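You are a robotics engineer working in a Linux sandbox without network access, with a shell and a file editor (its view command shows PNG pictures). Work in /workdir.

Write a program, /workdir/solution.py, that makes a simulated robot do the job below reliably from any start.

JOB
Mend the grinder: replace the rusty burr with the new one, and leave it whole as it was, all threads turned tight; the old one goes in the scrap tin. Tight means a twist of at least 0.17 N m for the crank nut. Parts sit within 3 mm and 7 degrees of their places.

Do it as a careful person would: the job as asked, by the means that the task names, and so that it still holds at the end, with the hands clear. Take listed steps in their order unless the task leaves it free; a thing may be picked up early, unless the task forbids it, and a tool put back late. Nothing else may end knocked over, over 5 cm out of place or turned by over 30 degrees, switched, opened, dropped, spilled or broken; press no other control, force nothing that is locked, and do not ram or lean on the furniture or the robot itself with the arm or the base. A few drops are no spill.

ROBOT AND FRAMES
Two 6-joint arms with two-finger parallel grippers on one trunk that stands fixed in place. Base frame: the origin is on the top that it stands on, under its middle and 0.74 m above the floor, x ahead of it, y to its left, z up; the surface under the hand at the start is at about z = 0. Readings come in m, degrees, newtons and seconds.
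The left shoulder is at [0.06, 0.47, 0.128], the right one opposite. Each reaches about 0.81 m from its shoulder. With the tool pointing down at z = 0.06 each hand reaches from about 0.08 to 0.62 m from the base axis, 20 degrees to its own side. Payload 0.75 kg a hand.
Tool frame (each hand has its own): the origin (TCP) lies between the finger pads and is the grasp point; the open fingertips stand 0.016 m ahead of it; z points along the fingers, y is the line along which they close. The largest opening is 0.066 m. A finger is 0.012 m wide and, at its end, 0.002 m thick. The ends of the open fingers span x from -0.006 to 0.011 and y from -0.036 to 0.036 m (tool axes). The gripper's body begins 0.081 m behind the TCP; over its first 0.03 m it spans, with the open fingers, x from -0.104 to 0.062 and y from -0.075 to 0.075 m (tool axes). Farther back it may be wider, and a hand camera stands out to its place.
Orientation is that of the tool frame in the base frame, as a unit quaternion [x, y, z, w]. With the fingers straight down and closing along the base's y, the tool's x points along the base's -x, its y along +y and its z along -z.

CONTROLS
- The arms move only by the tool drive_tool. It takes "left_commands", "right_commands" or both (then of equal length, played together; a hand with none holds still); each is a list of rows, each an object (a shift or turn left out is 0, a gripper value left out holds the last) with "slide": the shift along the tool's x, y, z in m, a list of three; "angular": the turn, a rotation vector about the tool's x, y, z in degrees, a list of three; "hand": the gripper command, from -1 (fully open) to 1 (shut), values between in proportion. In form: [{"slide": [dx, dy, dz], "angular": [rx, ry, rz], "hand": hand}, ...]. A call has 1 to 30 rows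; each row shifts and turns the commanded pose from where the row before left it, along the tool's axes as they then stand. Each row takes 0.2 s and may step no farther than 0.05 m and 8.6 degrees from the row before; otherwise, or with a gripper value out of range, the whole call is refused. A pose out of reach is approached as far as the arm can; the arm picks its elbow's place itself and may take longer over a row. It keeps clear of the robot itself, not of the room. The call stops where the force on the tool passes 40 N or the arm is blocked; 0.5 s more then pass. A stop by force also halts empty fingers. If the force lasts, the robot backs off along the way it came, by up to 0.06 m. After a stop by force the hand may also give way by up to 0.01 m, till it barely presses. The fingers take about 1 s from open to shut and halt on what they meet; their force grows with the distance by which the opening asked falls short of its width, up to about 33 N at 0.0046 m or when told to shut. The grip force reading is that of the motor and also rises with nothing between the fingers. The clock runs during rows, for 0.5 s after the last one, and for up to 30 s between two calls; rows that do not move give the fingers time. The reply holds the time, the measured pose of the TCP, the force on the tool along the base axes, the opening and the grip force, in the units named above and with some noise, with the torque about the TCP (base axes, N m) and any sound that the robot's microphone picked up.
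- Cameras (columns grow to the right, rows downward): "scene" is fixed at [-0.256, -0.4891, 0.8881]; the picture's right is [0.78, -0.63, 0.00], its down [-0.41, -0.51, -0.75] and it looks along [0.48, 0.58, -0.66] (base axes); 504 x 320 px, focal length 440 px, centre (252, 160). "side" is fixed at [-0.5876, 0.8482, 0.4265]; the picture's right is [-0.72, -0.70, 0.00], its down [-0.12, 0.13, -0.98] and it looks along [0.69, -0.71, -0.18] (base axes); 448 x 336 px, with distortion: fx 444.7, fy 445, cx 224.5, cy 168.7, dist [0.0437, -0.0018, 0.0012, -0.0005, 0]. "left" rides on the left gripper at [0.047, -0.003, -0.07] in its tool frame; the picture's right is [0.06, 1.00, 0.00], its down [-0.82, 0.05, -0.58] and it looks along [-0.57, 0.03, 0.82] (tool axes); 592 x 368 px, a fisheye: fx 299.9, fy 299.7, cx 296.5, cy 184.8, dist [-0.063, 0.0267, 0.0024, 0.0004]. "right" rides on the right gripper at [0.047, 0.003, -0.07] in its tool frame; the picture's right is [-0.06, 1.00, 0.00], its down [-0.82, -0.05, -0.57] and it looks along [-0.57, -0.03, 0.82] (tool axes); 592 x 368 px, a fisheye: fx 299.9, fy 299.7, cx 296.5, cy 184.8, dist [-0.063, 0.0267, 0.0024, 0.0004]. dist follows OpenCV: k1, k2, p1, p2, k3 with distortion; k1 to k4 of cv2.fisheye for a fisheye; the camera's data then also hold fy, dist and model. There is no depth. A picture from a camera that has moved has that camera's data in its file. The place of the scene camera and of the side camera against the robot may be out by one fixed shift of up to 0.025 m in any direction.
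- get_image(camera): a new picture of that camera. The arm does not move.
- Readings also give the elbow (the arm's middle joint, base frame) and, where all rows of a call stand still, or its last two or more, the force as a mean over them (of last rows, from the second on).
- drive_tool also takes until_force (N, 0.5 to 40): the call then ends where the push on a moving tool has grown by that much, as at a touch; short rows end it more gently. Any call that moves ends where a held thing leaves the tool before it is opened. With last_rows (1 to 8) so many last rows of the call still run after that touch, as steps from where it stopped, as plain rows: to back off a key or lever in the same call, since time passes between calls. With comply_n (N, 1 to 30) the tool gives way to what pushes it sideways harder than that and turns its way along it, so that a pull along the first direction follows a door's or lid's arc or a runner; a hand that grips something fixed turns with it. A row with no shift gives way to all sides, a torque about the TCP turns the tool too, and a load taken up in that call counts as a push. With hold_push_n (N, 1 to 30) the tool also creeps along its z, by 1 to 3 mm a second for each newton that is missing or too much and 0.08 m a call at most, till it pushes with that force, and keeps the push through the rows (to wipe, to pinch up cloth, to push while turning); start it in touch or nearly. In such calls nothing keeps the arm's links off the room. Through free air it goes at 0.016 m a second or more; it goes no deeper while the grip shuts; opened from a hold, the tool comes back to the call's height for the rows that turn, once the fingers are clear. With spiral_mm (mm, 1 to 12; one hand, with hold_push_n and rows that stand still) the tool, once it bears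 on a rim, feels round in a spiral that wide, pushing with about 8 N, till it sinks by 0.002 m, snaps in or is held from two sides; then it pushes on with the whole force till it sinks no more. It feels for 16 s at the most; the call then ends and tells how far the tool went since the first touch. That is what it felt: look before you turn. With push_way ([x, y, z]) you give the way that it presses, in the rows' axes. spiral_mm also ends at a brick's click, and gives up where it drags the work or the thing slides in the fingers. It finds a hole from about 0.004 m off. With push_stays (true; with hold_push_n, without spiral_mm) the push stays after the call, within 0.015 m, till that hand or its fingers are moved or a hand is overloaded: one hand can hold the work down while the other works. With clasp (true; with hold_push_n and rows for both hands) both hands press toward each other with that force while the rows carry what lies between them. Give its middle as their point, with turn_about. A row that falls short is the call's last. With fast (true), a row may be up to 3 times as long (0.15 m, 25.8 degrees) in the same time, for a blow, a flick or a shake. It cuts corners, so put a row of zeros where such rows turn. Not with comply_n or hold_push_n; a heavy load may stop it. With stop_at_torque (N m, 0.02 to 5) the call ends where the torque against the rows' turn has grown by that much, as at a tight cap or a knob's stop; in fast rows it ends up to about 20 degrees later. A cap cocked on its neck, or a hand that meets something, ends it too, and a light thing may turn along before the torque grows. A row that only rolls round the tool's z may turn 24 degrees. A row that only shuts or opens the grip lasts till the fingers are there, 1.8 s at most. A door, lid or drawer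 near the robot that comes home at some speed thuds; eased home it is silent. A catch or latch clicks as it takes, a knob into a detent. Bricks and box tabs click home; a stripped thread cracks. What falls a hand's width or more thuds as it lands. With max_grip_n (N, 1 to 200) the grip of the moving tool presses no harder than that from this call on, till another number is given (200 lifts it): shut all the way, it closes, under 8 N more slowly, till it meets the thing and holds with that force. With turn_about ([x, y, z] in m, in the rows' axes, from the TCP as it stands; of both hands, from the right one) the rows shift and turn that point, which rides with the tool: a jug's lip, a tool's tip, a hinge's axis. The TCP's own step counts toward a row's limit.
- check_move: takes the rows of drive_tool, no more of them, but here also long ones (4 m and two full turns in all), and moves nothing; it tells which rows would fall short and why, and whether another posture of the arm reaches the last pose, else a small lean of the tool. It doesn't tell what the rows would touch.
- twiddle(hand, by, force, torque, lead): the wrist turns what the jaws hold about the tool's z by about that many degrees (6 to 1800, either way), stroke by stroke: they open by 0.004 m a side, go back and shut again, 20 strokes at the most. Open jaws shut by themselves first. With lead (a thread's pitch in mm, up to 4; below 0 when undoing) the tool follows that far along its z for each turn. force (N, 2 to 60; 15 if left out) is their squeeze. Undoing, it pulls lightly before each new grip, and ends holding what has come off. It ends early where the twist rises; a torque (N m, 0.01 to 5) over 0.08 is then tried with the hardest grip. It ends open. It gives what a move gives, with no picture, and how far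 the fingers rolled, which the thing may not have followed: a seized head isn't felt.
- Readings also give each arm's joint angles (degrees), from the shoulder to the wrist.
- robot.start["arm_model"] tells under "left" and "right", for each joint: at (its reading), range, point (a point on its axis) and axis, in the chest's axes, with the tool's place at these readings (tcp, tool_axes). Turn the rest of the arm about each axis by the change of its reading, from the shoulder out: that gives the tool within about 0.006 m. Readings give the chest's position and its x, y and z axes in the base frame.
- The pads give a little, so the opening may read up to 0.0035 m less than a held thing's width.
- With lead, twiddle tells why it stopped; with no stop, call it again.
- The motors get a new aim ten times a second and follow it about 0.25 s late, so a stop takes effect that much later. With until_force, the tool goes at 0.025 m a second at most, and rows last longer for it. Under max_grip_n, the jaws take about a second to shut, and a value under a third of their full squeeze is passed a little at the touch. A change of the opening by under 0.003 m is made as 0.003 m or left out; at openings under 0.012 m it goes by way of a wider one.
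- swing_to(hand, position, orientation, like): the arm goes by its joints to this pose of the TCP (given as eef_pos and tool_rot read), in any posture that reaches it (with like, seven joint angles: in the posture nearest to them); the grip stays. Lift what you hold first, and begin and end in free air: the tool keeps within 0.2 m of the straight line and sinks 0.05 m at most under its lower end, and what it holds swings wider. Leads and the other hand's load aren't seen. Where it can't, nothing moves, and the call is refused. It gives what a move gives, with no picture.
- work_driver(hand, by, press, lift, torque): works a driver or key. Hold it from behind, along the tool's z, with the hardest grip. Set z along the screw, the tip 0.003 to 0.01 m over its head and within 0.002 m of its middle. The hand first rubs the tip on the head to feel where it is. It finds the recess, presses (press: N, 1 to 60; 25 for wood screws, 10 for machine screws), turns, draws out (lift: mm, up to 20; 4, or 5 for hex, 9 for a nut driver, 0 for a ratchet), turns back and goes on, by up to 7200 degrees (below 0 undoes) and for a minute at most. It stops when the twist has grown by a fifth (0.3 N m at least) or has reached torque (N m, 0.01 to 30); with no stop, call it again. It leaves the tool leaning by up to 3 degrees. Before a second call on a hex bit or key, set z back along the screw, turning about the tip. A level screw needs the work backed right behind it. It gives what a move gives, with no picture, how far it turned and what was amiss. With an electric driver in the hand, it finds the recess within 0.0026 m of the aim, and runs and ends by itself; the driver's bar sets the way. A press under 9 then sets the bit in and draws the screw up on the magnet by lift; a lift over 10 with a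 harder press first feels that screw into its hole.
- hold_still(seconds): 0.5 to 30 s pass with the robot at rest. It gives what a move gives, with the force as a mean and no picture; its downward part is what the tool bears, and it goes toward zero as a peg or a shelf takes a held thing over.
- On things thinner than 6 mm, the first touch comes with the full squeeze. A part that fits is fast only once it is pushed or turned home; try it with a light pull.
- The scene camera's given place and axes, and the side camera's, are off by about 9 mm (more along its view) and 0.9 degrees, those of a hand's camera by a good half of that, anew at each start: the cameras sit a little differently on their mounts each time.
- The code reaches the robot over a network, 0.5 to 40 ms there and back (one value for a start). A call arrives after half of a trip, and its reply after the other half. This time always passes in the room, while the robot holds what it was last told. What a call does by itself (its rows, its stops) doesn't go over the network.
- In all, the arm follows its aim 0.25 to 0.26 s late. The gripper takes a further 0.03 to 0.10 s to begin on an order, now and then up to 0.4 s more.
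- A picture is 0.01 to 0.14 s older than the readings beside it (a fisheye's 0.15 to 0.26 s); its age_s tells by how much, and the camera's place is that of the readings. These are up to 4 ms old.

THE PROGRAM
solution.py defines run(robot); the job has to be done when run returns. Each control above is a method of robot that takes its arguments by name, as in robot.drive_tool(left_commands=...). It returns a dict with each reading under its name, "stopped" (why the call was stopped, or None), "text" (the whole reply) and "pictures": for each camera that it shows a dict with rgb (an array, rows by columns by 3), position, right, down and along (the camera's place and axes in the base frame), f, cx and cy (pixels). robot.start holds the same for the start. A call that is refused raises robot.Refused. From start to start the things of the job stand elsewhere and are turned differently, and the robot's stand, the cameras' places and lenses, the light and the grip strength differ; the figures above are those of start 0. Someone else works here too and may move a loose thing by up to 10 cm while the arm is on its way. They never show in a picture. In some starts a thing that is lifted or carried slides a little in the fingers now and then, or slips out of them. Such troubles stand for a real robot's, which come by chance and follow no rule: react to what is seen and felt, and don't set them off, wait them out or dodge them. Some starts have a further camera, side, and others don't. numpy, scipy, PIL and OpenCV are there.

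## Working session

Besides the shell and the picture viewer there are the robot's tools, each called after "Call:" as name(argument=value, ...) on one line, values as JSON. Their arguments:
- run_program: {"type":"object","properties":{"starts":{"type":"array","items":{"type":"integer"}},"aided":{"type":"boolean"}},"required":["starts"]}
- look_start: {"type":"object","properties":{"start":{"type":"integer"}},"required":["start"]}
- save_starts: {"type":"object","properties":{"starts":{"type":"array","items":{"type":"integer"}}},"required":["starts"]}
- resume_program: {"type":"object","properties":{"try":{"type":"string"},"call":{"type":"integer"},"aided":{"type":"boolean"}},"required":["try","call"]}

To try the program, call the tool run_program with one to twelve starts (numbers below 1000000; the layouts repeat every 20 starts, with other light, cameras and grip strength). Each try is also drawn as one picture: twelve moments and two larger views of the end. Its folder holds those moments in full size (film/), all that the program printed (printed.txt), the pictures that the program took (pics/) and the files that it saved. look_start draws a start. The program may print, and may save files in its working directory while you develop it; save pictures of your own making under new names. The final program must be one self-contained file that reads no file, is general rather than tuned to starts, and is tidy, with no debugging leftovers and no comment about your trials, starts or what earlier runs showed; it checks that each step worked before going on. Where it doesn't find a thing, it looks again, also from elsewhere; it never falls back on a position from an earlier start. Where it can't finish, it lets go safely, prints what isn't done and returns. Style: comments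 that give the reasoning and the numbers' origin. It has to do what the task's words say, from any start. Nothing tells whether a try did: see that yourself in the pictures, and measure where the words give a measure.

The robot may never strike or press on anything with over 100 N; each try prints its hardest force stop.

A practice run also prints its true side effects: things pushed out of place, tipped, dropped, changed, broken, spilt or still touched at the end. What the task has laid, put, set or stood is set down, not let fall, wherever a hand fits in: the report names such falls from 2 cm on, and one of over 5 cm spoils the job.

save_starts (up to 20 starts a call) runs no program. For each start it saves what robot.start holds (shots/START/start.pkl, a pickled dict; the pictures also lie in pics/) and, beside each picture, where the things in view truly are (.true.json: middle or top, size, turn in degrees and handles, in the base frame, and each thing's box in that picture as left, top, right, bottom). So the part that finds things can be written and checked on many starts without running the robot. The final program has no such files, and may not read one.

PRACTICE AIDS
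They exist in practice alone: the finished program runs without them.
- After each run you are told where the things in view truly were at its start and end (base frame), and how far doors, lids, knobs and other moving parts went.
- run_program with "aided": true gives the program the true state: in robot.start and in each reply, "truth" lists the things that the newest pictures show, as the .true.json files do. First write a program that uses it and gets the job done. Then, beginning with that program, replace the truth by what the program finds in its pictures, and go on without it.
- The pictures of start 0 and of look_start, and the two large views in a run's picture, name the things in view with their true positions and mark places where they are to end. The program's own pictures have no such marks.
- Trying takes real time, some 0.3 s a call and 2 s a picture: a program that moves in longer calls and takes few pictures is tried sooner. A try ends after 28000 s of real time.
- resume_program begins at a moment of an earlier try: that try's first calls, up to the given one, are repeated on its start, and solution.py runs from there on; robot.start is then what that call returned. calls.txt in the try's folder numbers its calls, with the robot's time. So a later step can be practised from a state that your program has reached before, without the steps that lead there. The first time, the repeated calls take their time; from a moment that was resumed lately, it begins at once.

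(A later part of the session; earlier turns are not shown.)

```bash
cd /workdir && wc -l src/*.py && cat src/g_job.py
```

```text
    96 src/a_base.py
   304 src/b_vision.py
   219 src/c_model.py
   286 src/d_hand.py
   237 src/e_room.py
   376 src/f_scene.py
   522 src/g_job.py
  2040 total


# ---------------------------------------------------------------- the job

PITCH = 1 * MM
THREAD = 6 * MM
STROKE = 160 * DEG
NUT_OPEN = 0.036
TIGHT = 0.17
TRIES = 12
# A hole is found from about 1 mm off, so two rings of tries cover 3 mm; some are turned as well.
PECKS = [(0, 0, 0)] + [(*radius * MM * toward(angle * DEG)[:2], turn * (-1) ** i * DEG)
                       for radius, first, turn in ((1.2, 0, 0), (1.2, 60, 2), (2.3, 30, 0), (2.3, 90, 4))
                       for i, angle in enumerate(range(first, first + 360, 120))]


# A hand and a grip for a part, and where they take it next.
Way = namedtuple("Way", "cost hand grip to")


class Job(Scene):
    """Takes the parts from place to place."""

    tight = False

    # ------------------------------------------------------------ choosing grips and places

    def effort(self, floors, hand, grip, P, lift):
        """How awkward it is for the open hand to stand round a part at P and to rise by lift."""
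        T = P @ grip.T
        if T[2, 2] > -0.3:
            return math.inf
        strain = max(hand.strain(T), hand.strain(raised(T, lift)))
        if strain == math.inf:
            return strain
        least, wanted = self.room.depths(floors, hand, T, hand_points(opening(grip.width)))
        return math.inf if least > 0 else strain + slant(-T[2, 2]) + 25 * np.clip(wanted, 0, 0.04)

    def floors_at(self, part, where):
        """What the hand has to keep above; the grips are made to clear the grinder itself."""
        return self.room.floors(self.things(part, *self.grinder() * (where == "seat")))

    def best_goal(self, floors, hand, part, grip, where):
        """Of the poses in its "seat" or in the "tin" that would do for a part, the handiest."""
        if where == "tin":
            (laying, cost), lift = part.laying(grip, 0.2), 0.05
            poses = [part.lying(self.tin.T[:3, 3] * (1, 1, 0) + TIN_FLOOR * UP,
                                rot(yaw * DEG * UP) @ laying) for yaw in range(0, 360, 30)]
        else:
            cost, lift = 0, part.clear + 4 * MM
            step = 2 * math.pi if part is self.hopper else part.period or 15 * DEG
            poses = [self.body.T @ upright(0, 0, 0, yaw) for yaw in np.arange(0, 6.2, step)]
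        return min(((cost + self.effort(floors, hand, grip, P, lift), P) for P in poses),
                   key=lambda option: option[0])

    def ways(self, part, where):
        """All ways on for a part, the cheapest first, but for what it costs to take it up.
        A stop on the table counts 3, and the more the less upright the part then lies."""
        rescues = [] if self.mounted(part) else part.rescues
        direct = {"table": [], "seat": part.grips, "tin": part.grips + rescues}[where]
        ways, floors = [], self.floors_at(part, where)
        for hand, grip in itertools.product(self.hands, direct):
            cost = self.best_goal(floors, hand, part, grip, where)[0]
            ways.append(Way(grip.cost + cost, hand, grip, where))
        for grip in part.grips + rescues:
            cost = 3 + grip.cost + 2 * part.laying(grip)[1]
            ways += [Way(cost, hand, grip, "table") for hand in self.hands]
        return sorted((way for way in ways if way.cost < 25), key=lambda way: way.cost)

    def price(self, floors, way, part, P, lift=0.03):
        """What a way costs in all with the part at P. Only a part that stands upright is taken
        exactly enough to go straight to its seat."""
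        if way.to == "seat" and tilt_of(P) > 20 * DEG or part.clearance(way.grip, P[2:3, :3]) < 0:
            return math.inf
        return way.cost + self.effort(floors, way.hand, way.grip, P, lift)

    def plan(self, part, where, failures):
        """The best way for a part, and the place on the table that it needs, if any."""
        floors, lift = self.floors_at(part, "table"), 0.03
        if self.mounted(part):
            floors, lift = self.floors_at(part, "seat"), part.clear + 4 * MM - self.misfit(part)[2]
        options = [way._replace(cost=self.price(floors, way, part, part.T, lift) + 0.4 * (
            failures[way.hand] + 2 * failures[way.hand, id(way.grip)]))
            for way in self.ways(part, where)]
        roomless = Counter()
        for way in sorted(options, key=lambda way: way.cost):
            if way.cost == math.inf or way.to == "table" and roomless[way.hand] > 2:
                continue
            say("plan", part.name, where, way.hand.side, round(way.cost, 2), "turn", round(heading_of(way.grip.T) / DEG), "lean", round(180 - tilt_of(way.grip.T) / DEG), way.to, round(tilt_of(part.laying(way.grip)[0]) / DEG))  #D
            if way.to != "table":
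                return way, None
            spare = self.parking(way.hand, part, way.grip, where)
            if spare is not None:
                return way, spare
            roomless[way.hand] += 1
        raise Trouble(f"neither hand can move the {part.name} from where it lies")

    def spaces(self, hand, part, grip, where):
        """Poses on the table with room round them from which a part can go on, the best first."""
        floors, laying = self.room.floors(self.things(part)), part.laying(grip)[0]
        taken = self.room.heights(self.things(part)) > 0
        if part is not self.new and not self.mounted(self.new):
            taken |= self.room.within(self.new.centre(), 0.06)
        space = cv2.distanceTransform(np.uint8(~taken), cv2.DIST_L2, 5) * Room.CELL
        options, facing = [], heading_of(pose(R=laying) @ grip.T)
        for place in self.room.grid[::4, ::4].reshape(-1, 3):
            away = np.linalg.norm(place - self.body.T[:3, 3])
            if away > 0.55 or place[0] < 0.06 or self.room.at(space, place) < 0.04:
                continue
            for turn in range(-90, 91, 30):
                P = part.lying(place, rot((hand.bearing(place) + turn * DEG - facing) * UP) @ laying)
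                free = self.room.at(space, part.points(P)).min()
                cost = 3 * away + 20 * max(0, 0.07 - free) + hand.strain(P @ grip.T)
                if free > 0.025 and cost < math.inf:
                    options.append((cost, P))
        ways, best = self.ways(part, "seat" if where == "table" else where), []
        for cost, P in sorted(options, key=lambda option: option[0]):
            cost += self.effort(floors, hand, grip, P, 0.08) - hand.strain(P @ grip.T)
            onward = 30.0
            for way in ways if cost < math.inf else ():
                if way.cost >= onward:
                    break
                onward = min(onward, self.price(floors, way, part, P))
            if cost < math.inf:
                best.append((cost + onward, P))
            if len(best) == 200:
                break
        return sorted(best, key=lambda option: option[0])

    def parking(self, hand, part, grip, where):
        """One of the best spaces that is seen to be bare, or None. A load would hide it."""
        options = self.spaces(hand, part, grip, where)
        for _ in range(5):
            if not options:
                break
            least, best = options[0]
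            view = None if hand.load else self.look_at(hand, part.centre(best), 0.3)
            if view is None:
                return best
            bare, shown = self.room.bare(view)
            doubtful, covered = (cv2.blur(np.float32(chart), (9, 9)) for chart in (~bare, shown & ~bare))
            for cost, P in options:
                if cost < least + 0.6 and self.room.at(doubtful, part.points(P)).max() < 0.1:
                    say("parking", part.name, part.centre(P), round(heading_of(P @ grip.T) / DEG), round(least, 2), round(cost, 2))  #D
                    return P
            options = [(cost, P) for cost, P in options[1:]
                       if self.room.at(covered, part.points(P)).max() < 0.1]
        return None

    # ------------------------------------------------------------ taking

    def backed(self, T, distance):
        """The way out from a grip: straight up, or along the fingers where they lean much."""
        return pose(distance * (UP if T[2, 2] < -0.9 else -T[:3, 2])) @ T

    def reach_for(self, hand, part, grip):
        """Brings the open fingers round a part, looking twice on the way."""
        hand.jaws(OPEN)
        if self.mounted(part):
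            self.face_grinder(hand, heading_of(part.T @ grip.T))
            T = self.upright_on_shaft(part) @ grip.T
            self.travel(hand, raised(T, min(0.022, hand.headroom(T))))
            self.sight(hand, hand.look())
        else:
            T, floors = part.T @ grip.T, self.room.floors(self.things())
            # The camera sees little behind the fingers, so the first look is from farther back.
            views = [T @ pose((0.05, 0, -0.08)), T @ pose((0.02, 0, -0.075))]
            views += [self.backed(T, up) for up in (0.075, 0.11, 0.05)]
            self.travel(hand, min(views, key=lambda V: hand.strain(V) == math.inf or
                                  self.room.depths(floors, hand, V, self.shape(hand))[0] > -5 * MM))
            hand.line(self.aim(hand, part, grip) @ pose(-0.032 * UP))
            T = self.aim(hand, part, grip)
            hand.line(self.backed(T, 0.025))
        if opening(grip.width) < OPEN:
            hand.jaws(opening(grip.width))
        hand.line(self.backed(T, 3 * MM), step=0.007)
        hand.settle(T, within=0.7 * MM, height=1.2)
        say("  at grip", mmdeg(gap(T, hand.T)))  #D

    def aim(self, hand, part, grip):
        """Where the tool has to go for a grip, by a new picture."""
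        before, part.seen = part.T @ grip.T, False
        if not self.spot(hand.look(), part):
            raise Setback(f"the {part.name} is not where it was")
        if np.linalg.norm(gap(before, part.T @ grip.T) * np.repeat([1, 0.07], 3)) > 0.025:
            part.seen = False
            raise Setback(f"the {part.name} does not lie as it did")
        return part.T @ grip.T

    def upright_on_shaft(self, part):
        error = self.misfit(part)
        if self.lies(part) == "seat":
            error[:3] = 0
        return upright(*(self.body.T @ pose(error[:3]))[:3, 3], yaw_of(part.T))

    def lift(self, hand):
        """Straight up till the part is off the shaft or the table; then a look at it."""
        part = hand.load
        P = hand.T @ hand.held
        on_shaft = self.over(self.body, apply(P, part.foot * UP), 0.03)
        rise = part.clear + 8 * MM - P[2, 3] if on_shaft else 0.02 - part.points(P)[:, 2].min()
        if rise > 0:
            T = raised(hand.T, min(rise, hand.headroom(hand.T)))
            hand.line(T, step=0.005)
            hand.settle(T, within=1.5 * MM, tries=3)
        if not self.weigh(hand, hand.look()):
            say("  not weighed")  #D

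    # ------------------------------------------------------------ putting

    def height(self, hand, T):
        return hand.T[2, 3] - T[2, 3]

    def release(self, hand):
        hand.relax()
        hand.let_go()
        hand.line(self.backed(hand.T, min(0.03, hand.headroom(hand.T))), step=0.006)

    def set_down(self, hand, goal):
        """Lowers the part till the arm stops following its command."""
        part = hand.load
        self.travel(hand, raised(goal @ inv(hand.held), 0.035))
        view = hand.look()
        self.weigh(hand, view)
        if self.in_tin(part.centre(goal)):
            if not self.spot(view, self.tin):
                self.locate(self.tin)
            if not self.over(self.tin, part.centre(goal), 0.012):
                raise Setback("the tin has been moved")
        self.lower(hand, goal @ inv(hand.held), 10 * MM)
        self.creep(hand, goal @ inv(hand.held), 2 * MM, -12 * MM)
        say("  down", mmdeg(gap(goal @ inv(hand.held), hand.T)), hand.force)  #D
        self.release(hand)

    def park(self, hand, where, spare=None):
        """Sets the load down at the spare place; at a new one if it has swung in the fingers."""
        part = hand.load
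        if spare is None or part.clearance(hand.grip, spare[2:3, :3]) < -4 * MM:
            spare = self.parking(hand, part, hand.grip, where)
        if spare is None:
            raise Trouble(f"there is no room on the table for the {part.name}")
        self.set_down(hand, spare)

    def lower(self, hand, T, height):
        if self.height(hand, T) > height + 2 * MM:
            hand.settle(raised(T, self.height(hand, T)), within=1.2 * MM, tries=3)
            hand.line(raised(T, height), step=0.005)

    def creep(self, hand, T, touch, lowest):
        """Sinks toward T's axis till the height lowest, or till the part bears on something, as
        it may near the height touch. A stretched arm then trails its command; a folded one is
        stiffer and shows a push beyond the 3 N that friction reads on the way down.
        From the touch on the hand is not steered, so that a chamfer can lead it."""
        behind, height, push = 0, self.height(hand, T), max(hand.force[2], 3) + 8
        while (height > lowest and hand.force[2] < push
               and behind < (6 * MM if height < touch + 4 * MM else 15 * MM)):
            drop = MM if 0 < height - touch < 4.5 * MM and not behind else 2 * MM
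            sunk = hand.sink(drop, T if height > touch + 1.5 * MM else None)
            behind, height = 0 if sunk > 0.5 * drop else behind + drop - sunk, height - sunk
            say("    creep", mmdeg(gap(T, hand.T)), round(behind / MM, 1), hand.force)  #D
        return height

    def enter(self, hand, goal, touch, lowest, enough):
        """Creeps past the height touch. A part that lands on a rim sticks there, as the wrist is
        too soft to drag it; so it is lifted and tried a little aside. Tells where it went in."""
        for x, y, turn in PECKS:
            aim = pose((x, y, 0)) @ goal @ upright(0, 0, 0, turn)
            T = aim @ inv(hand.held)
            if x or y:
                say("    peck", x / MM, y / MM, turn / DEG)  #D
                up = raised(T, touch + 12 * MM)
                hand.line(raised(up, min(0, hand.headroom(up))), step=0.005, touching=True)
            self.lower(hand, T, touch + 8 * MM)
            height = self.creep(hand, T, touch, lowest)
            if height < enough:
                return aim
            if height > touch + 5 * MM:
                break
        raise Setback(f"the {hand.load.name} does not go on")

    def insert(self, hand, goal):
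        """Threads the part onto the shaft and takes it down as far as it goes without turning."""
        part, T = hand.load, goal @ inv(hand.held)
        hover = raised(T, part.clear + 14 * MM)
        self.travel(hand, raised(hover, min(0, hand.headroom(hover))))
        self.lower(hand, T, part.gates[0] + 14 * MM)
        view = hand.look()
        self.sight(hand, view)
        if not self.weigh(hand, view):
            raise Setback(f"the {part.name} is not to be made out in the fingers")
        T = goal @ inv(hand.held)
        say("  over gate", mmdeg(gap(T, hand.T)), versus(part, hand))  #D
        hand.settle(raised(T, self.height(hand, T)), within=1.2 * MM, tries=3)
        for gate in part.gates:
            goal = self.enter(hand, goal, gate, gate - 3.5 * MM, gate - 3.5 * MM)
        seat = THREAD if part is self.nut else 0
        self.enter(hand, goal, seat, seat - 4 * MM, seat + 3 * MM)
        say("  home", mmdeg(gap(goal @ inv(hand.held), hand.T)), versus(part, hand))  #D

    # ------------------------------------------------------------ the nut

    def centre_on_nut(self, hand, left):
        """The pads hold the nut from 4 mm under to 7 mm over the planned height."""
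        place = apply(self.body.T, self.nut.grips[0].T[:3, 3] + (left + MM) * UP)
        hand.settle(pose(place, downward(heading_of(hand.T))), within=1.1 * MM, tries=5)

    def new_bite(self, hand, roll, left):
        """Opens, rolls the wrist back and shuts again on the nut, left above its seat."""
        hand.relax()
        hand.let_go(NUT_OPEN)
        if np.abs(apply(inv(self.body.T), hand.T[:3, 3])[:2]).max() > 3.5 * MM:
            self.centre_on_nut(hand, left)
        hand.roll(roll)
        for higher in (0, 2 * MM, -2 * MM):
            self.centre_on_nut(hand, left + higher)
            hand.jaws(0)
            say("  bite at", round(left / MM, 1), apply(inv(self.body.T), hand.T[:3, 3]) * 1000, hand.width)  #D
            if abs(hand.width - self.nut.grips[0].width) < 1.6 * MM:
                return
            hand.jaws(NUT_OPEN)
        raise Setback("the fingers do not find the nut on the shaft")

    def stroke(self, hand, to, **options):
        """Turns the nut; tells how far that raised it, and whether the twist ended the stroke."""
        start = hand.q[5]
        stopped = hand.roll(to, **options)
        say("  stroke", round(start / DEG), round(hand.q[5] / DEG), hand.twist, hand.width)  #D
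        return PITCH * (hand.q[5] - start) / (2 * math.pi), stopped

    def comes_off(self, hand):
        """A light pull; a longer one if the soft arm made little force of that. A nut that has
        dropped back on its thread's start binds there unless it is turned as it is pulled."""
        start = hand.T
        for pull in (8 * MM, 14 * MM):
            if hand.force[2] > -11:
                hand.line(raised(start, pull), step=0.004, touching=True)
            if pull > 8 * MM and self.height(hand, start) < 3 * MM:
                hand.roll(min(hand.command[5] + 15 * DEG, STROKE), step=5 * DEG)
            say("  pull", self.height(hand, start) * 1000, hand.force)  #D
            if self.height(hand, start) > 3 * MM:
                return True
        return False

    def unscrew(self, hand, grip):
        """A short wrench breaks the nut loose; long strokes follow till a pull lifts it off.
        On a nut that is still fast the fingers would walk off, so the twist ends a long stroke."""
        part, self.tight = self.nut, False
        left, roll, fast = max(0, self.misfit(part)[2]), hand.command[5], True
        part.seen = False
        for _ in range(14):
            self.new_bite(hand, roll, min(left, THREAD))
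            if fast and left < THREAD / 2:
                self.stroke(hand, roll + 24 * DEG, step=6 * DEG)
            fast = hand.twist < -0.2
            if not fast:
                rise, fast = self.stroke(hand, STROKE, step=12 * DEG, stop_at_torque=0.12)
                left += rise
            if left > (THREAD / 2 if fast else THREAD) and self.comes_off(hand):
                part.T = hand.T @ inv(grip.T)
                return hand.take(part, grip)
            roll = 0 if fast else -STROKE
        raise Setback("the nut does not come off")

    def screw_on(self, hand, left):
        """Strokes till the twist rises, then the last few degrees by feel."""
        idle, self.nut.seen = [], False
        for _ in range(14):
            rise, stopped = self.stroke(hand, -STROKE, step=8 * DEG, stop_at_torque=0.1)
            left = max(0, left + rise)
            if not stopped:
                idle.append(hand.twist)
            elif left < 2 * PITCH and self.tighten(hand, np.median(idle or [0.13])):
                self.tight = True
                return self.release(hand)
            self.new_bite(hand, STROKE, left)
        raise Setback("the nut does not come tight")

    def tighten(self, hand, idle):
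        """Small steps from rest, till the twist beyond the wrist's idle friction is half as much
        again as TIGHT, or as far over it as the fingers can hold. Each bite is short, since they
        walk off a nut that no longer turns."""
        best = 0
        for bite in range(3):
            self.new_bite(hand, (8 - 8 * bite) * DEG, 0)
            twists = [0]
            for _ in range(10):
                hand.roll(hand.command[5] - 2 * DEG)
                twists.append(hand.twist - idle)
                best = max(best, np.mean(twists[-2:]))
                if best > 1.5 * TIGHT:
                    say("  tight", idle, np.array(twists), hand.width)  #D
                    return True
            say("  not tight", idle, np.array(twists), hand.width)  #D
        return best > 1.25 * TIGHT

    # ------------------------------------------------------------ the steps

    def done(self, part, where):
        return self.lies(part) == where and (self.tight or part is not self.nut or where != "seat")

    def fetch(self, hand, part, grip, where):
        """Takes a part up; but a nut that is wanted on and has its thread is turned home."""
        self.reach_for(hand, part, grip)
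        if part is not self.nut or not self.mounted(part):
            hand.take(part, grip)
        elif where == "seat" and self.misfit(part)[2] < THREAD - PITCH:
            left = max(0, self.misfit(part)[2])
            self.new_bite(hand, STROKE, left)
            self.screw_on(hand, left)
        else:
            self.unscrew(hand, grip)

    def deliver(self, hand, where):
        """Takes the load to its "seat" or to the "tin"; onto the table, if its grip is unfit."""
        part = hand.load
        cost, goal = self.best_goal(self.floors_at(part, where), hand, part, hand.grip, where)
        if cost == math.inf:
            self.park(hand, where)
        elif where == "tin":
            self.set_down(hand, goal)
        else:
            self.insert(hand, goal)
            if part is self.nut:
                self.screw_on(hand, THREAD)
            else:
                self.release(hand)

    def bring(self, part, where):
        """Takes a part to the "table", the "tin" or its "seat", and sees that it is there.
        A delivery that fails is tried once more; then the part is put down and taken anew."""
        hand, way, failures, deliveries = None, None, Counter(), 0
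        part.seen &= self.mounted(part)
        for _ in range(TRIES):
            try:
                spare = None
                if not (hand and hand.load):
                    if not part.seen:
                        self.locate(part, hand)
                    if self.done(part, where):
                        return
                    if where == "tin":
                        self.locate(self.tin)
                    way, spare = self.plan(part, where, failures)
                    hand, deliveries = way.hand, 0 if spare is not None else 2
                    self.fetch(hand, part, way.grip, where)
                if hand.load:
                    self.lift(hand)
                    deliveries -= 1
                    if deliveries < 0:
                        self.park(hand, where, spare)
                    else:
                        self.deliver(hand, where)
            except Setback as setback:
                print(f"Trying again: {setback}.")
                say("SETBACK", setback)  #D
                if way:
                    failures.update([hand, (hand, id(way.grip))])
                if hand and not hand.load:
                    with contextlib.suppress(Setback):
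                        self.release(hand)
        raise Trouble(f"the {part.name} could not be brought to the {where}")

    def inspect(self):
        """The nut can jog the parts under it as it clamps them; then they are put on anew."""
        stack = [self.hopper, self.crank, self.nut]
        for attempt in range(3):
            for part in stack:
                self.locate(part, self.nearest(self.body.T[:3, 3]))
            good = list(itertools.takewhile(lambda part: self.done(part, "seat"), stack))
            if good == stack:
                return self.bring(self.old, "tin")
            if attempt == 2:
                raise Trouble(f"the {stack[len(good)].name} does not stay in its place")
            for part in stack[:len(good):-1]:
                self.bring(part, "table")
            for part in stack[len(good):]:
                self.bring(part, "seat")

    def steps(self):
        return [("find the grinder, the new burr and the tin", self.survey),
                ("take the crank nut off", lambda: self.bring(self.nut, "table")),
                ("take the crank off", lambda: self.bring(self.crank, "table")),
                ("take the hopper off", lambda: self.bring(self.hopper, "table")),
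                ("put the rusty burr in the tin", lambda: self.bring(self.old, "tin")),
                ("seat the new burr", lambda: self.bring(self.new, "seat")),
                ("put the hopper back", lambda: self.bring(self.hopper, "seat")),
                ("put the crank back", lambda: self.bring(self.crank, "seat")),
                ("screw the crank nut tight", lambda: self.bring(self.nut, "seat")),
                ("see that all is in its place", self.inspect)]

    def leave(self):
        """Whatever is still held goes onto the table, or else onto what is below it, and the
        hands go clear."""
        for hand, last in itertools.product(self.hands, (False, False, True)):
            try:
                if hand.load and last:
                    self.creep(hand, hand.T, -hand.T[2, 3], -hand.T[2, 3])
                    self.release(hand)
                elif hand.load:
                    self.lift(hand)
                    self.park(hand, "table")
                self.rest(hand)
            except (Trouble, hand.robot.Refused) as trouble:
                print(f"The {hand.side} hand is not clear yet: {trouble}.")


def run(robot):
    robot = recorded(robot)  #D
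    job = Job(robot)  #F
    job, first = resumed(lambda: Job(robot))  #D
    steps = job.steps()
    del steps[:first]  #D
    try:
        while steps:
            say("=====", steps[0][0]); checkpoint(job, 10 - len(steps))  #D
            steps[0][1]()
            steps.pop(0)
    except (Trouble, robot.Refused) as trouble:
        print(f"Stopped: {trouble}. Not done: {'; '.join(name for name, _ in steps)}.")
        say("STOPPED", trouble)  #D
    job.leave()
    say("END", len(steps), robot.last["t"])  #D
```

```bash
cd /workdir && cat src/a_base.py src/c_model.py
```

```text
import contextlib
import functools
import itertools
import math
from collections import Counter, namedtuple

import cv2
import numpy as np
from numpy.linalg import inv
from scipy.optimize import nnls
from scipy.spatial.transform import Rotation

MM = 0.001
DEG = math.pi / 180
UP = np.array([0.0, 0.0, 1.0])


class Trouble(Exception):
    """The job cannot be finished; the message says why."""


class Setback(Trouble):
    """A step went wrong in a way that a fresh look and another try may mend."""


# ---------------------------------------------------------------- poses (4 x 4 matrices)

def rot(vector):
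    return cv2.Rodrigues(np.asarray(vector, float))[0]


def rotvec(R):
    axis = np.array([R[2, 1] - R[1, 2], R[0, 2] - R[2, 0], R[1, 0] - R[0, 1]]) / 2
    sine, cosine = np.linalg.norm(axis), (np.trace(R) - 1) / 2
    if cosine < -0.9:
        return Rotation.from_matrix(R).as_rotvec()
    return axis if sine < 1e-9 else axis * math.atan2(sine, cosine) / sine


def pose(place=(0, 0, 0), R=None):
    T = np.eye(4)
    T[:3, 3] = place
    if R is not None:
        T[:3, :3] = R
    return T


def upright(x, y, z, yaw=0.0):
    return pose((x, y, z), rot(yaw * UP))


def apply(T, points):
    return np.asarray(points) @ T[:3, :3].T + T[:3, 3]


def gap(A, B):
    """Shift and turn, along the outer frame's axes, that take pose A to pose B."""
    return np.r_[B[:3, 3] - A[:3, 3], rotvec(B[:3, :3] @ A[:3, :3].T)]


def moved(T, step):
    return pose(T[:3, 3] + step[:3], rot(step[3:]) @ T[:3, :3])


def raised(T, height):
    return pose(height * UP) @ T


def yaw_of(T):
    return math.atan2(T[1, 0] - T[0, 1], T[0, 0] + T[1, 1])


def heading_of(tool):
    return math.atan2(-tool[0, 1], tool[1, 1])


def tilt_of(T):
    return math.acos(min(1.0, max(-1.0, T[2, 2])))


def wrap(angle, period=2 * math.pi):
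    return (angle + period / 2) % period - period / 2


def toward(angle):
    return np.array([math.cos(angle), math.sin(angle), 0.0])


def square_up(axes):
    u, _, v = np.linalg.svd(np.array(axes, float).T)
    return u @ v


def downward(heading, lean=0.0):
    """Fingers down, the hand camera looking toward heading, the fingers leaning that way."""
    return rot(heading * UP) @ rot([0, -lean, 0]) @ np.diag([-1.0, 1.0, -1.0])


# ---------------------------------------------------------------- the things of the job

OPEN = 0.066
# The middle of the pads' last centimetre, in the tool frame.
PAD = np.array([4, 0, 14]) * MM
SHAFT_TIP = 194 * MM
TIN_FLOOR = 4 * MM
ALL_ROUND = range(-165, 181, 15)

# A disc or ring by which a thing is first noticed: material, centre, inner and outer radius.
Blob = namedtuple("Blob", "stuff centre inner outer")
# The tool's pose in a part's frame, the opening that it reads there, and how awkward that is.
Grip = namedtuple("Grip", "T width cost")


class Thing:
    """Something to be found in pictures. Its sizes are in mm, measured in close pictures; those
    of the grinder's parts are given as they sit in the whole grinder, crank toward -y.

    It looks the same after a turn by period (0: any turn). rests are the ways it can lie on a
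    table, as a tilt about y after a turn about z, in degrees.
    """

    def __init__(self, name, solids, blobs, period=2 * math.pi, rests=((0, 0),)):
        self.name, self.solids, self.period = name, solids, period
        self.blobs = [Blob(stuff, np.array(centre) * MM, inner * MM, outer * MM)
                      for stuff, centre, inner, outer in blobs]
        self.rests = [rot([0, tilt * DEG, 0]) @ rot(turn * DEG * UP) for tilt, turn in rests]
        self.hull = np.vstack([solid.hull for solid in solids])
        self.foot = self.hull[:, 2].min()
        self.middle = pose((self.hull.min(0) + self.hull.max(0)) / 2)
        self.size = np.linalg.norm(np.ptp(self.hull, axis=0))
        self.T, self.seen, self.marks = None, False, []

    def points(self, T=None):
        return apply(self.T if T is None else T, self.hull)

    def centre(self, T=None):
        return ((self.T if T is None else T) @ self.middle)[:3, 3]

    def alike(self, T):
        """Of the poses that look like T, the one nearest to the last known."""
        turn = 0 if self.T is None else yaw_of(inv(self.T) @ T)
        return T @ upright(0, 0, 0, (wrap(turn, self.period) if self.period else 0) - turn)

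    def lying(self, place, R):
        """The pose with the turn R whose middle is over place and whose lowest point is at it."""
        T = pose(place, R) @ inv(self.middle)
        return raised(T, place[2] - self.points(T)[:, 2].min())


class Part(Thing):
    """A thing that is carried. On the way to its seat it has to enter something at each of the
    heights in gates. With its grips it can be seated; rescues take it up however it has fallen.
    On its side it rests just as well after a turn about its axis by roll."""

    def __init__(self, name, solids, blobs, period, rests, roll, gates, grips, rescues):
        super().__init__(name, solids, blobs, period, rests)
        self.gates, self.grips, self.rescues = [gate * MM for gate in gates], grips, rescues
        self.marks = [solid for solid in solids if isinstance(solid, Box) and period == math.pi]
        self.pad = apply(grips[0].T, PAD)[2]
        self.clear = max(self.gates[0], SHAFT_TIP - self.foot)
        self.layings = np.array([rest @ rot(turn * DEG * UP) for rest in self.rests
                                 for turn in range(0, 360, roll)])

    def clearance(self, grip, ups):
        """The open hand's least height over a table on which the part lies, for each of the
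        directions ups in its frame. The hand may lean 4 degrees more than is read."""
        shape = hand_points(opening(grip.width))
        hand = apply(grip.T, shape) @ ups.T - 4 * DEG * (PAD[2] - shape[:, 2:])
        return hand.min(0) - (self.hull @ ups.T).min(0)

    def laying(self, grip, upright_worth=2.0):
        """The best way to lay the part down with a grip, and its price. That counts the part's
        tilt, the hand's lean and, most of all, any want of room for the hand."""
        ups = self.layings[:, 2]
        cost = (upright_worth * np.arccos(ups[:, 2].clip(-1, 1)) + slant(-ups @ grip.T[:3, 2])
                + 2 * np.maximum(0, -self.clearance(grip, ups)) / MM)
        return self.layings[cost.argmin()], cost.min()


def slant(cosine):
    """The price of a hand that leans from straight down: 1 at 45 degrees."""
    return (np.arccos(np.clip(cosine, -1, 1)) / (45 * DEG)) ** 2


def grips_on(pad, width, turns, leans, at=(0, 0), point=PAD, cost=0.0):
    """Grips across an upright cylinder, with the given point of the tool at the height pad."""
    return [Grip(pose(np.array([*at, pad]) * MM, downward(turn * DEG, lean * DEG)) @ pose(-point),
                 width * MM, cost) for turn in turns for lean in leans]


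def opening(width):
    return min(OPEN, width + 0.024)


def body():
    """Bare steel only mirrors what is round it, so it hides things but gives no outline."""
    return Thing("grinder", [
        Box("wood", (-60.2, 60.2), (-60.2, 60.2), (88.8, 97)),
        Box("wood", (-54.5, 54.5), (-54.5, 54.5), (10, 88.8)),
        Box("wood", (-61.2, 61.2), (-77, 77), (0, 10)),
        Box("mirror", (-72, -54), (-7, 7), (27, 41)),
        Lathe("black", [(31.9, 97), (31.9, 107.5), (26, 107.5)], rims=[0, 1]),
        Lathe("mirror", [(5, 97), (5, 180), (3, 180), (3, 194), (0, 194)], rims=[]),
    ], [("green", (0, 0, 150), 24, 48)])


def tin():
    walls = ([Box("red", x, (-53, 53), (0, 25)) for x in ((-63, -62), (62, 63))]
             + [Box("red", (-63, 63), y, (0, 25)) for y in ((-53, -52), (52, 53))])
    return Thing("scrap tin", [Box("red", (-62, 62), (-52, 52), (0, 4))] + walls,
                 [("red", (0, 0, 15), 0, 58)], math.pi)


def nut():
    """It is held on the wrist's axis, so that the last joint alone can turn it."""
    return Part("crank nut", [
        Lathe("brass", [(3.2, 181), (7, 181), (7, 186), (12.05, 186), (12.7, 186.65),
                        (12.7, 194.35), (12.05, 195), (3.6, 195)], rims=range(1, 7)),
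        Lathe("brass", [(3.6, 195), (3.2, 195), (3.2, 181)], rims=[1, 2], sharp=True),
    ], [("brass", (0, 0, 190), 4, 12)], 0, [(0, 0), (43, 0), (90, 0), (180, 0)], roll=15,
        gates=[13], grips=grips_on(185.5, 23.8, ALL_ROUND, [0], point=PAD * UP),
        rescues=grips_on(188.5, 23.8, ALL_ROUND, ALL_ROUND))


def crank():
    """It tumbles about its long arm, so a rescue takes the knob along that, clear of the arm."""
    return Part("crank", [
        Lathe("black", [(4, 169), (10.9, 169), (10.9, 181), (4, 181)], rims=[1, 2]),
        Box("black", (-6.9, 6.9), (-89, 0), (169.5, 174)),
        Lathe("wood", [(7, 174), (7, 181.1), (12.9, 189), (12.9, 203.9), (10.6, 207.5), (7, 209),
                       (0, 209)], rims=range(6), at=(0, -82.2)),
    ], [("wood", (0, -82.2, 197), 0, 12), ("black", (0, 0, 175), 4, 11)], 2 * math.pi,
        [(tilt, 0) for tilt in (0, 75, -75, 132, -132)], roll=360,
        gates=[25, 11], grips=grips_on(175, 21.5, (-90, 90), [12]),
        rescues=grips_on(196, 25.5, ALL_ROUND, range(-120, 121, 15), at=(0, -82.2)))


def hopper():
    """Its enamel is so glossy that the cone's outside may take any colour. A rescue takes the
    hub from above or, as it barely fits between the fingers, at some cost the collar from below."""
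    return Part("hopper", [
        Lathe("green", [(50.3, 151), (50.3, 152), (47.7, 152), (25.5, 118), (25.5, 107),
                        (29.1, 107), (29.1, 119.5)], rims=[0, 1, 4, 5], sharp=True),
        Lathe("any", [(29.1, 119.5), (50.3, 151)], rims=[1]),
        Lathe("green", [(5, 138), (10.9, 138), (10.9, 169), (5, 169)], rims=[1, 2], sharp=True),
        Box("green", (-4, 4), (-44, 44), (144, 149), sharp=True),
    ], [("green", (0, 0, 145), 20, 46)], math.pi, [(0, 0), (64, 0), (157, 0), (180, 0)], roll=15,
        gates=[56, 42, 12], grips=grips_on(153, 21.5, (-90, 90), [12]),
        rescues=grips_on(160, 21.5, ALL_ROUND, range(-45, 46, 15))
        + grips_on(113, 57.5, ALL_ROUND, [*range(-180, -104, 10), *range(110, 180, 10)], cost=1))


def burr(name, face, wall):
    """A ring with two ears, held above them for its seat and between them for a rescue from
    below. The new one's faces look grey, while its walls mirror the table."""
    ears = [Box(face, (-8.4, 8.4), y, (97, 106), sharp=True) for y in ((24, 32.1), (-32.1, -24))]
    return Part(name, [
        Lathe(face, [(24.9, 118.3), (24.9, 119), (20.6, 119)], rims=[1, 2], sharp=True),
        Lathe(face, [(16.6, 97), (24.9, 97), (24.9, 97.7)], rims=[1], sharp=True),
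        Lathe(wall, [(24.9, 97.7), (24.9, 118.3)], rims=[]),
        Lathe(wall, [(20.6, 119), (16.6, 97)], rims=[]),
    ] + ears, [(face, (0, 0, 108), 17, 25)], math.pi,
        [(0, 0), (90, -30), (90, 0), (90, 30), (180, 0)], roll=180, gates=[11],
        grips=[grip for turn in range(-60, 61, 15) for grip in
               grips_on(114.3, 49.5, (turn - 90, turn + 90), (12, 24), cost=(turn / 60) ** 2)],
        rescues=grips_on(114.3, 49.5, ALL_ROUND, range(-45, 46, 15))
        + grips_on(108, 49.5, (-120, -90, -60, 60, 90, 120), ALL_ROUND))


@functools.lru_cache
def hand_points(width):
    """Points on the fingers, their rail, the camera, the motor's box and the wrist."""
    half = width / MM / 2
    blocks = [((0, 10), (half, half + 3), 16), ((-8, 14), (half, half + 10), -6),
              ((-18, 18), (half, half + 20), -28), ((-27, 20), (half, half + 32), -52),
              ((-28, 28), (0, 80), -72), ((40, 66), (0, 22), -58), ((-104, -50), (0, 45), -94),
              ((-50, 62), (0, 45), -100), ((-50, 62), (0, 45), -125), ((-45, 45), (0, 45), -150),
              ((-45, 45), (0, 45), -175)]
    points = np.vstack([Box("black", x, y, (z, z)).hull for x, y, z in blocks])
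    return np.unique(np.vstack([points, points * (1, -1, 1)]), axis=0)


def finger_edges(width):
    """Three straight outline edges of each finger, as (side, from, to) in the tool frame."""
    for side in (-1, 1):
        near, far = (np.array([x * MM, side * width / 2, 16 * MM]) for x in (9.6, -0.8))
        yield side, far + 55 * MM * np.array([-0.37, side * 0.10, -1]), far
        yield side, far, near
        yield side, near, near + 22 * MM * np.array([0.20, side * 0.43, -1])


def finger_outline(view, width, T):
    points, tangents = [], []
    for side, a, b in finger_edges(width):
        share = np.linspace(0.12, 0.88, max(8, int(np.linalg.norm(b - a) / (1.5 * MM))))
        points.append(a + np.outer(share, b - a))
        tangents.append(np.tile(side * (b - a), (len(share), 1)))
    points = apply(T, np.vstack(points))
    pixels, normals = normals_of(view, points, np.vstack(tangents) @ T[:3, :3].T)
    keep = view.shows(pixels)
    return Outline(points[keep], pixels[keep], normals[keep], np.full(keep.sum(), "black"))


def hide_fingers(view, width, T):
    """Marks the pixels that the fingers and their carriers cover."""
    for side in (-1, 1):
        corners = np.array([(-27, 7, -54), (-0.8, 0, 16), (9.6, 0, 16), (13.6, 8.6, -4),
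                            (17, 30, -20), (18, 70, -22), (-27, 90, -54)]) * (MM, side * MM, MM)
        corners[:, 1] += side * width / 2
        rim = np.vstack([np.linspace(a, b, 10) for a, b in zip(corners, np.roll(corners, -1, 0))])
        shape = [np.round(view.project(apply(T, rim))).astype(np.int32)]
        cv2.fillPoly(view.hidden, shape, 1)
        cv2.polylines(view.hidden, shape, True, 1, 7)
    view.hidden[view.rays(np.dstack(np.meshgrid(np.arange(view.width), np.arange(view.height))))
                [..., 2] < 0.47] = 1
```

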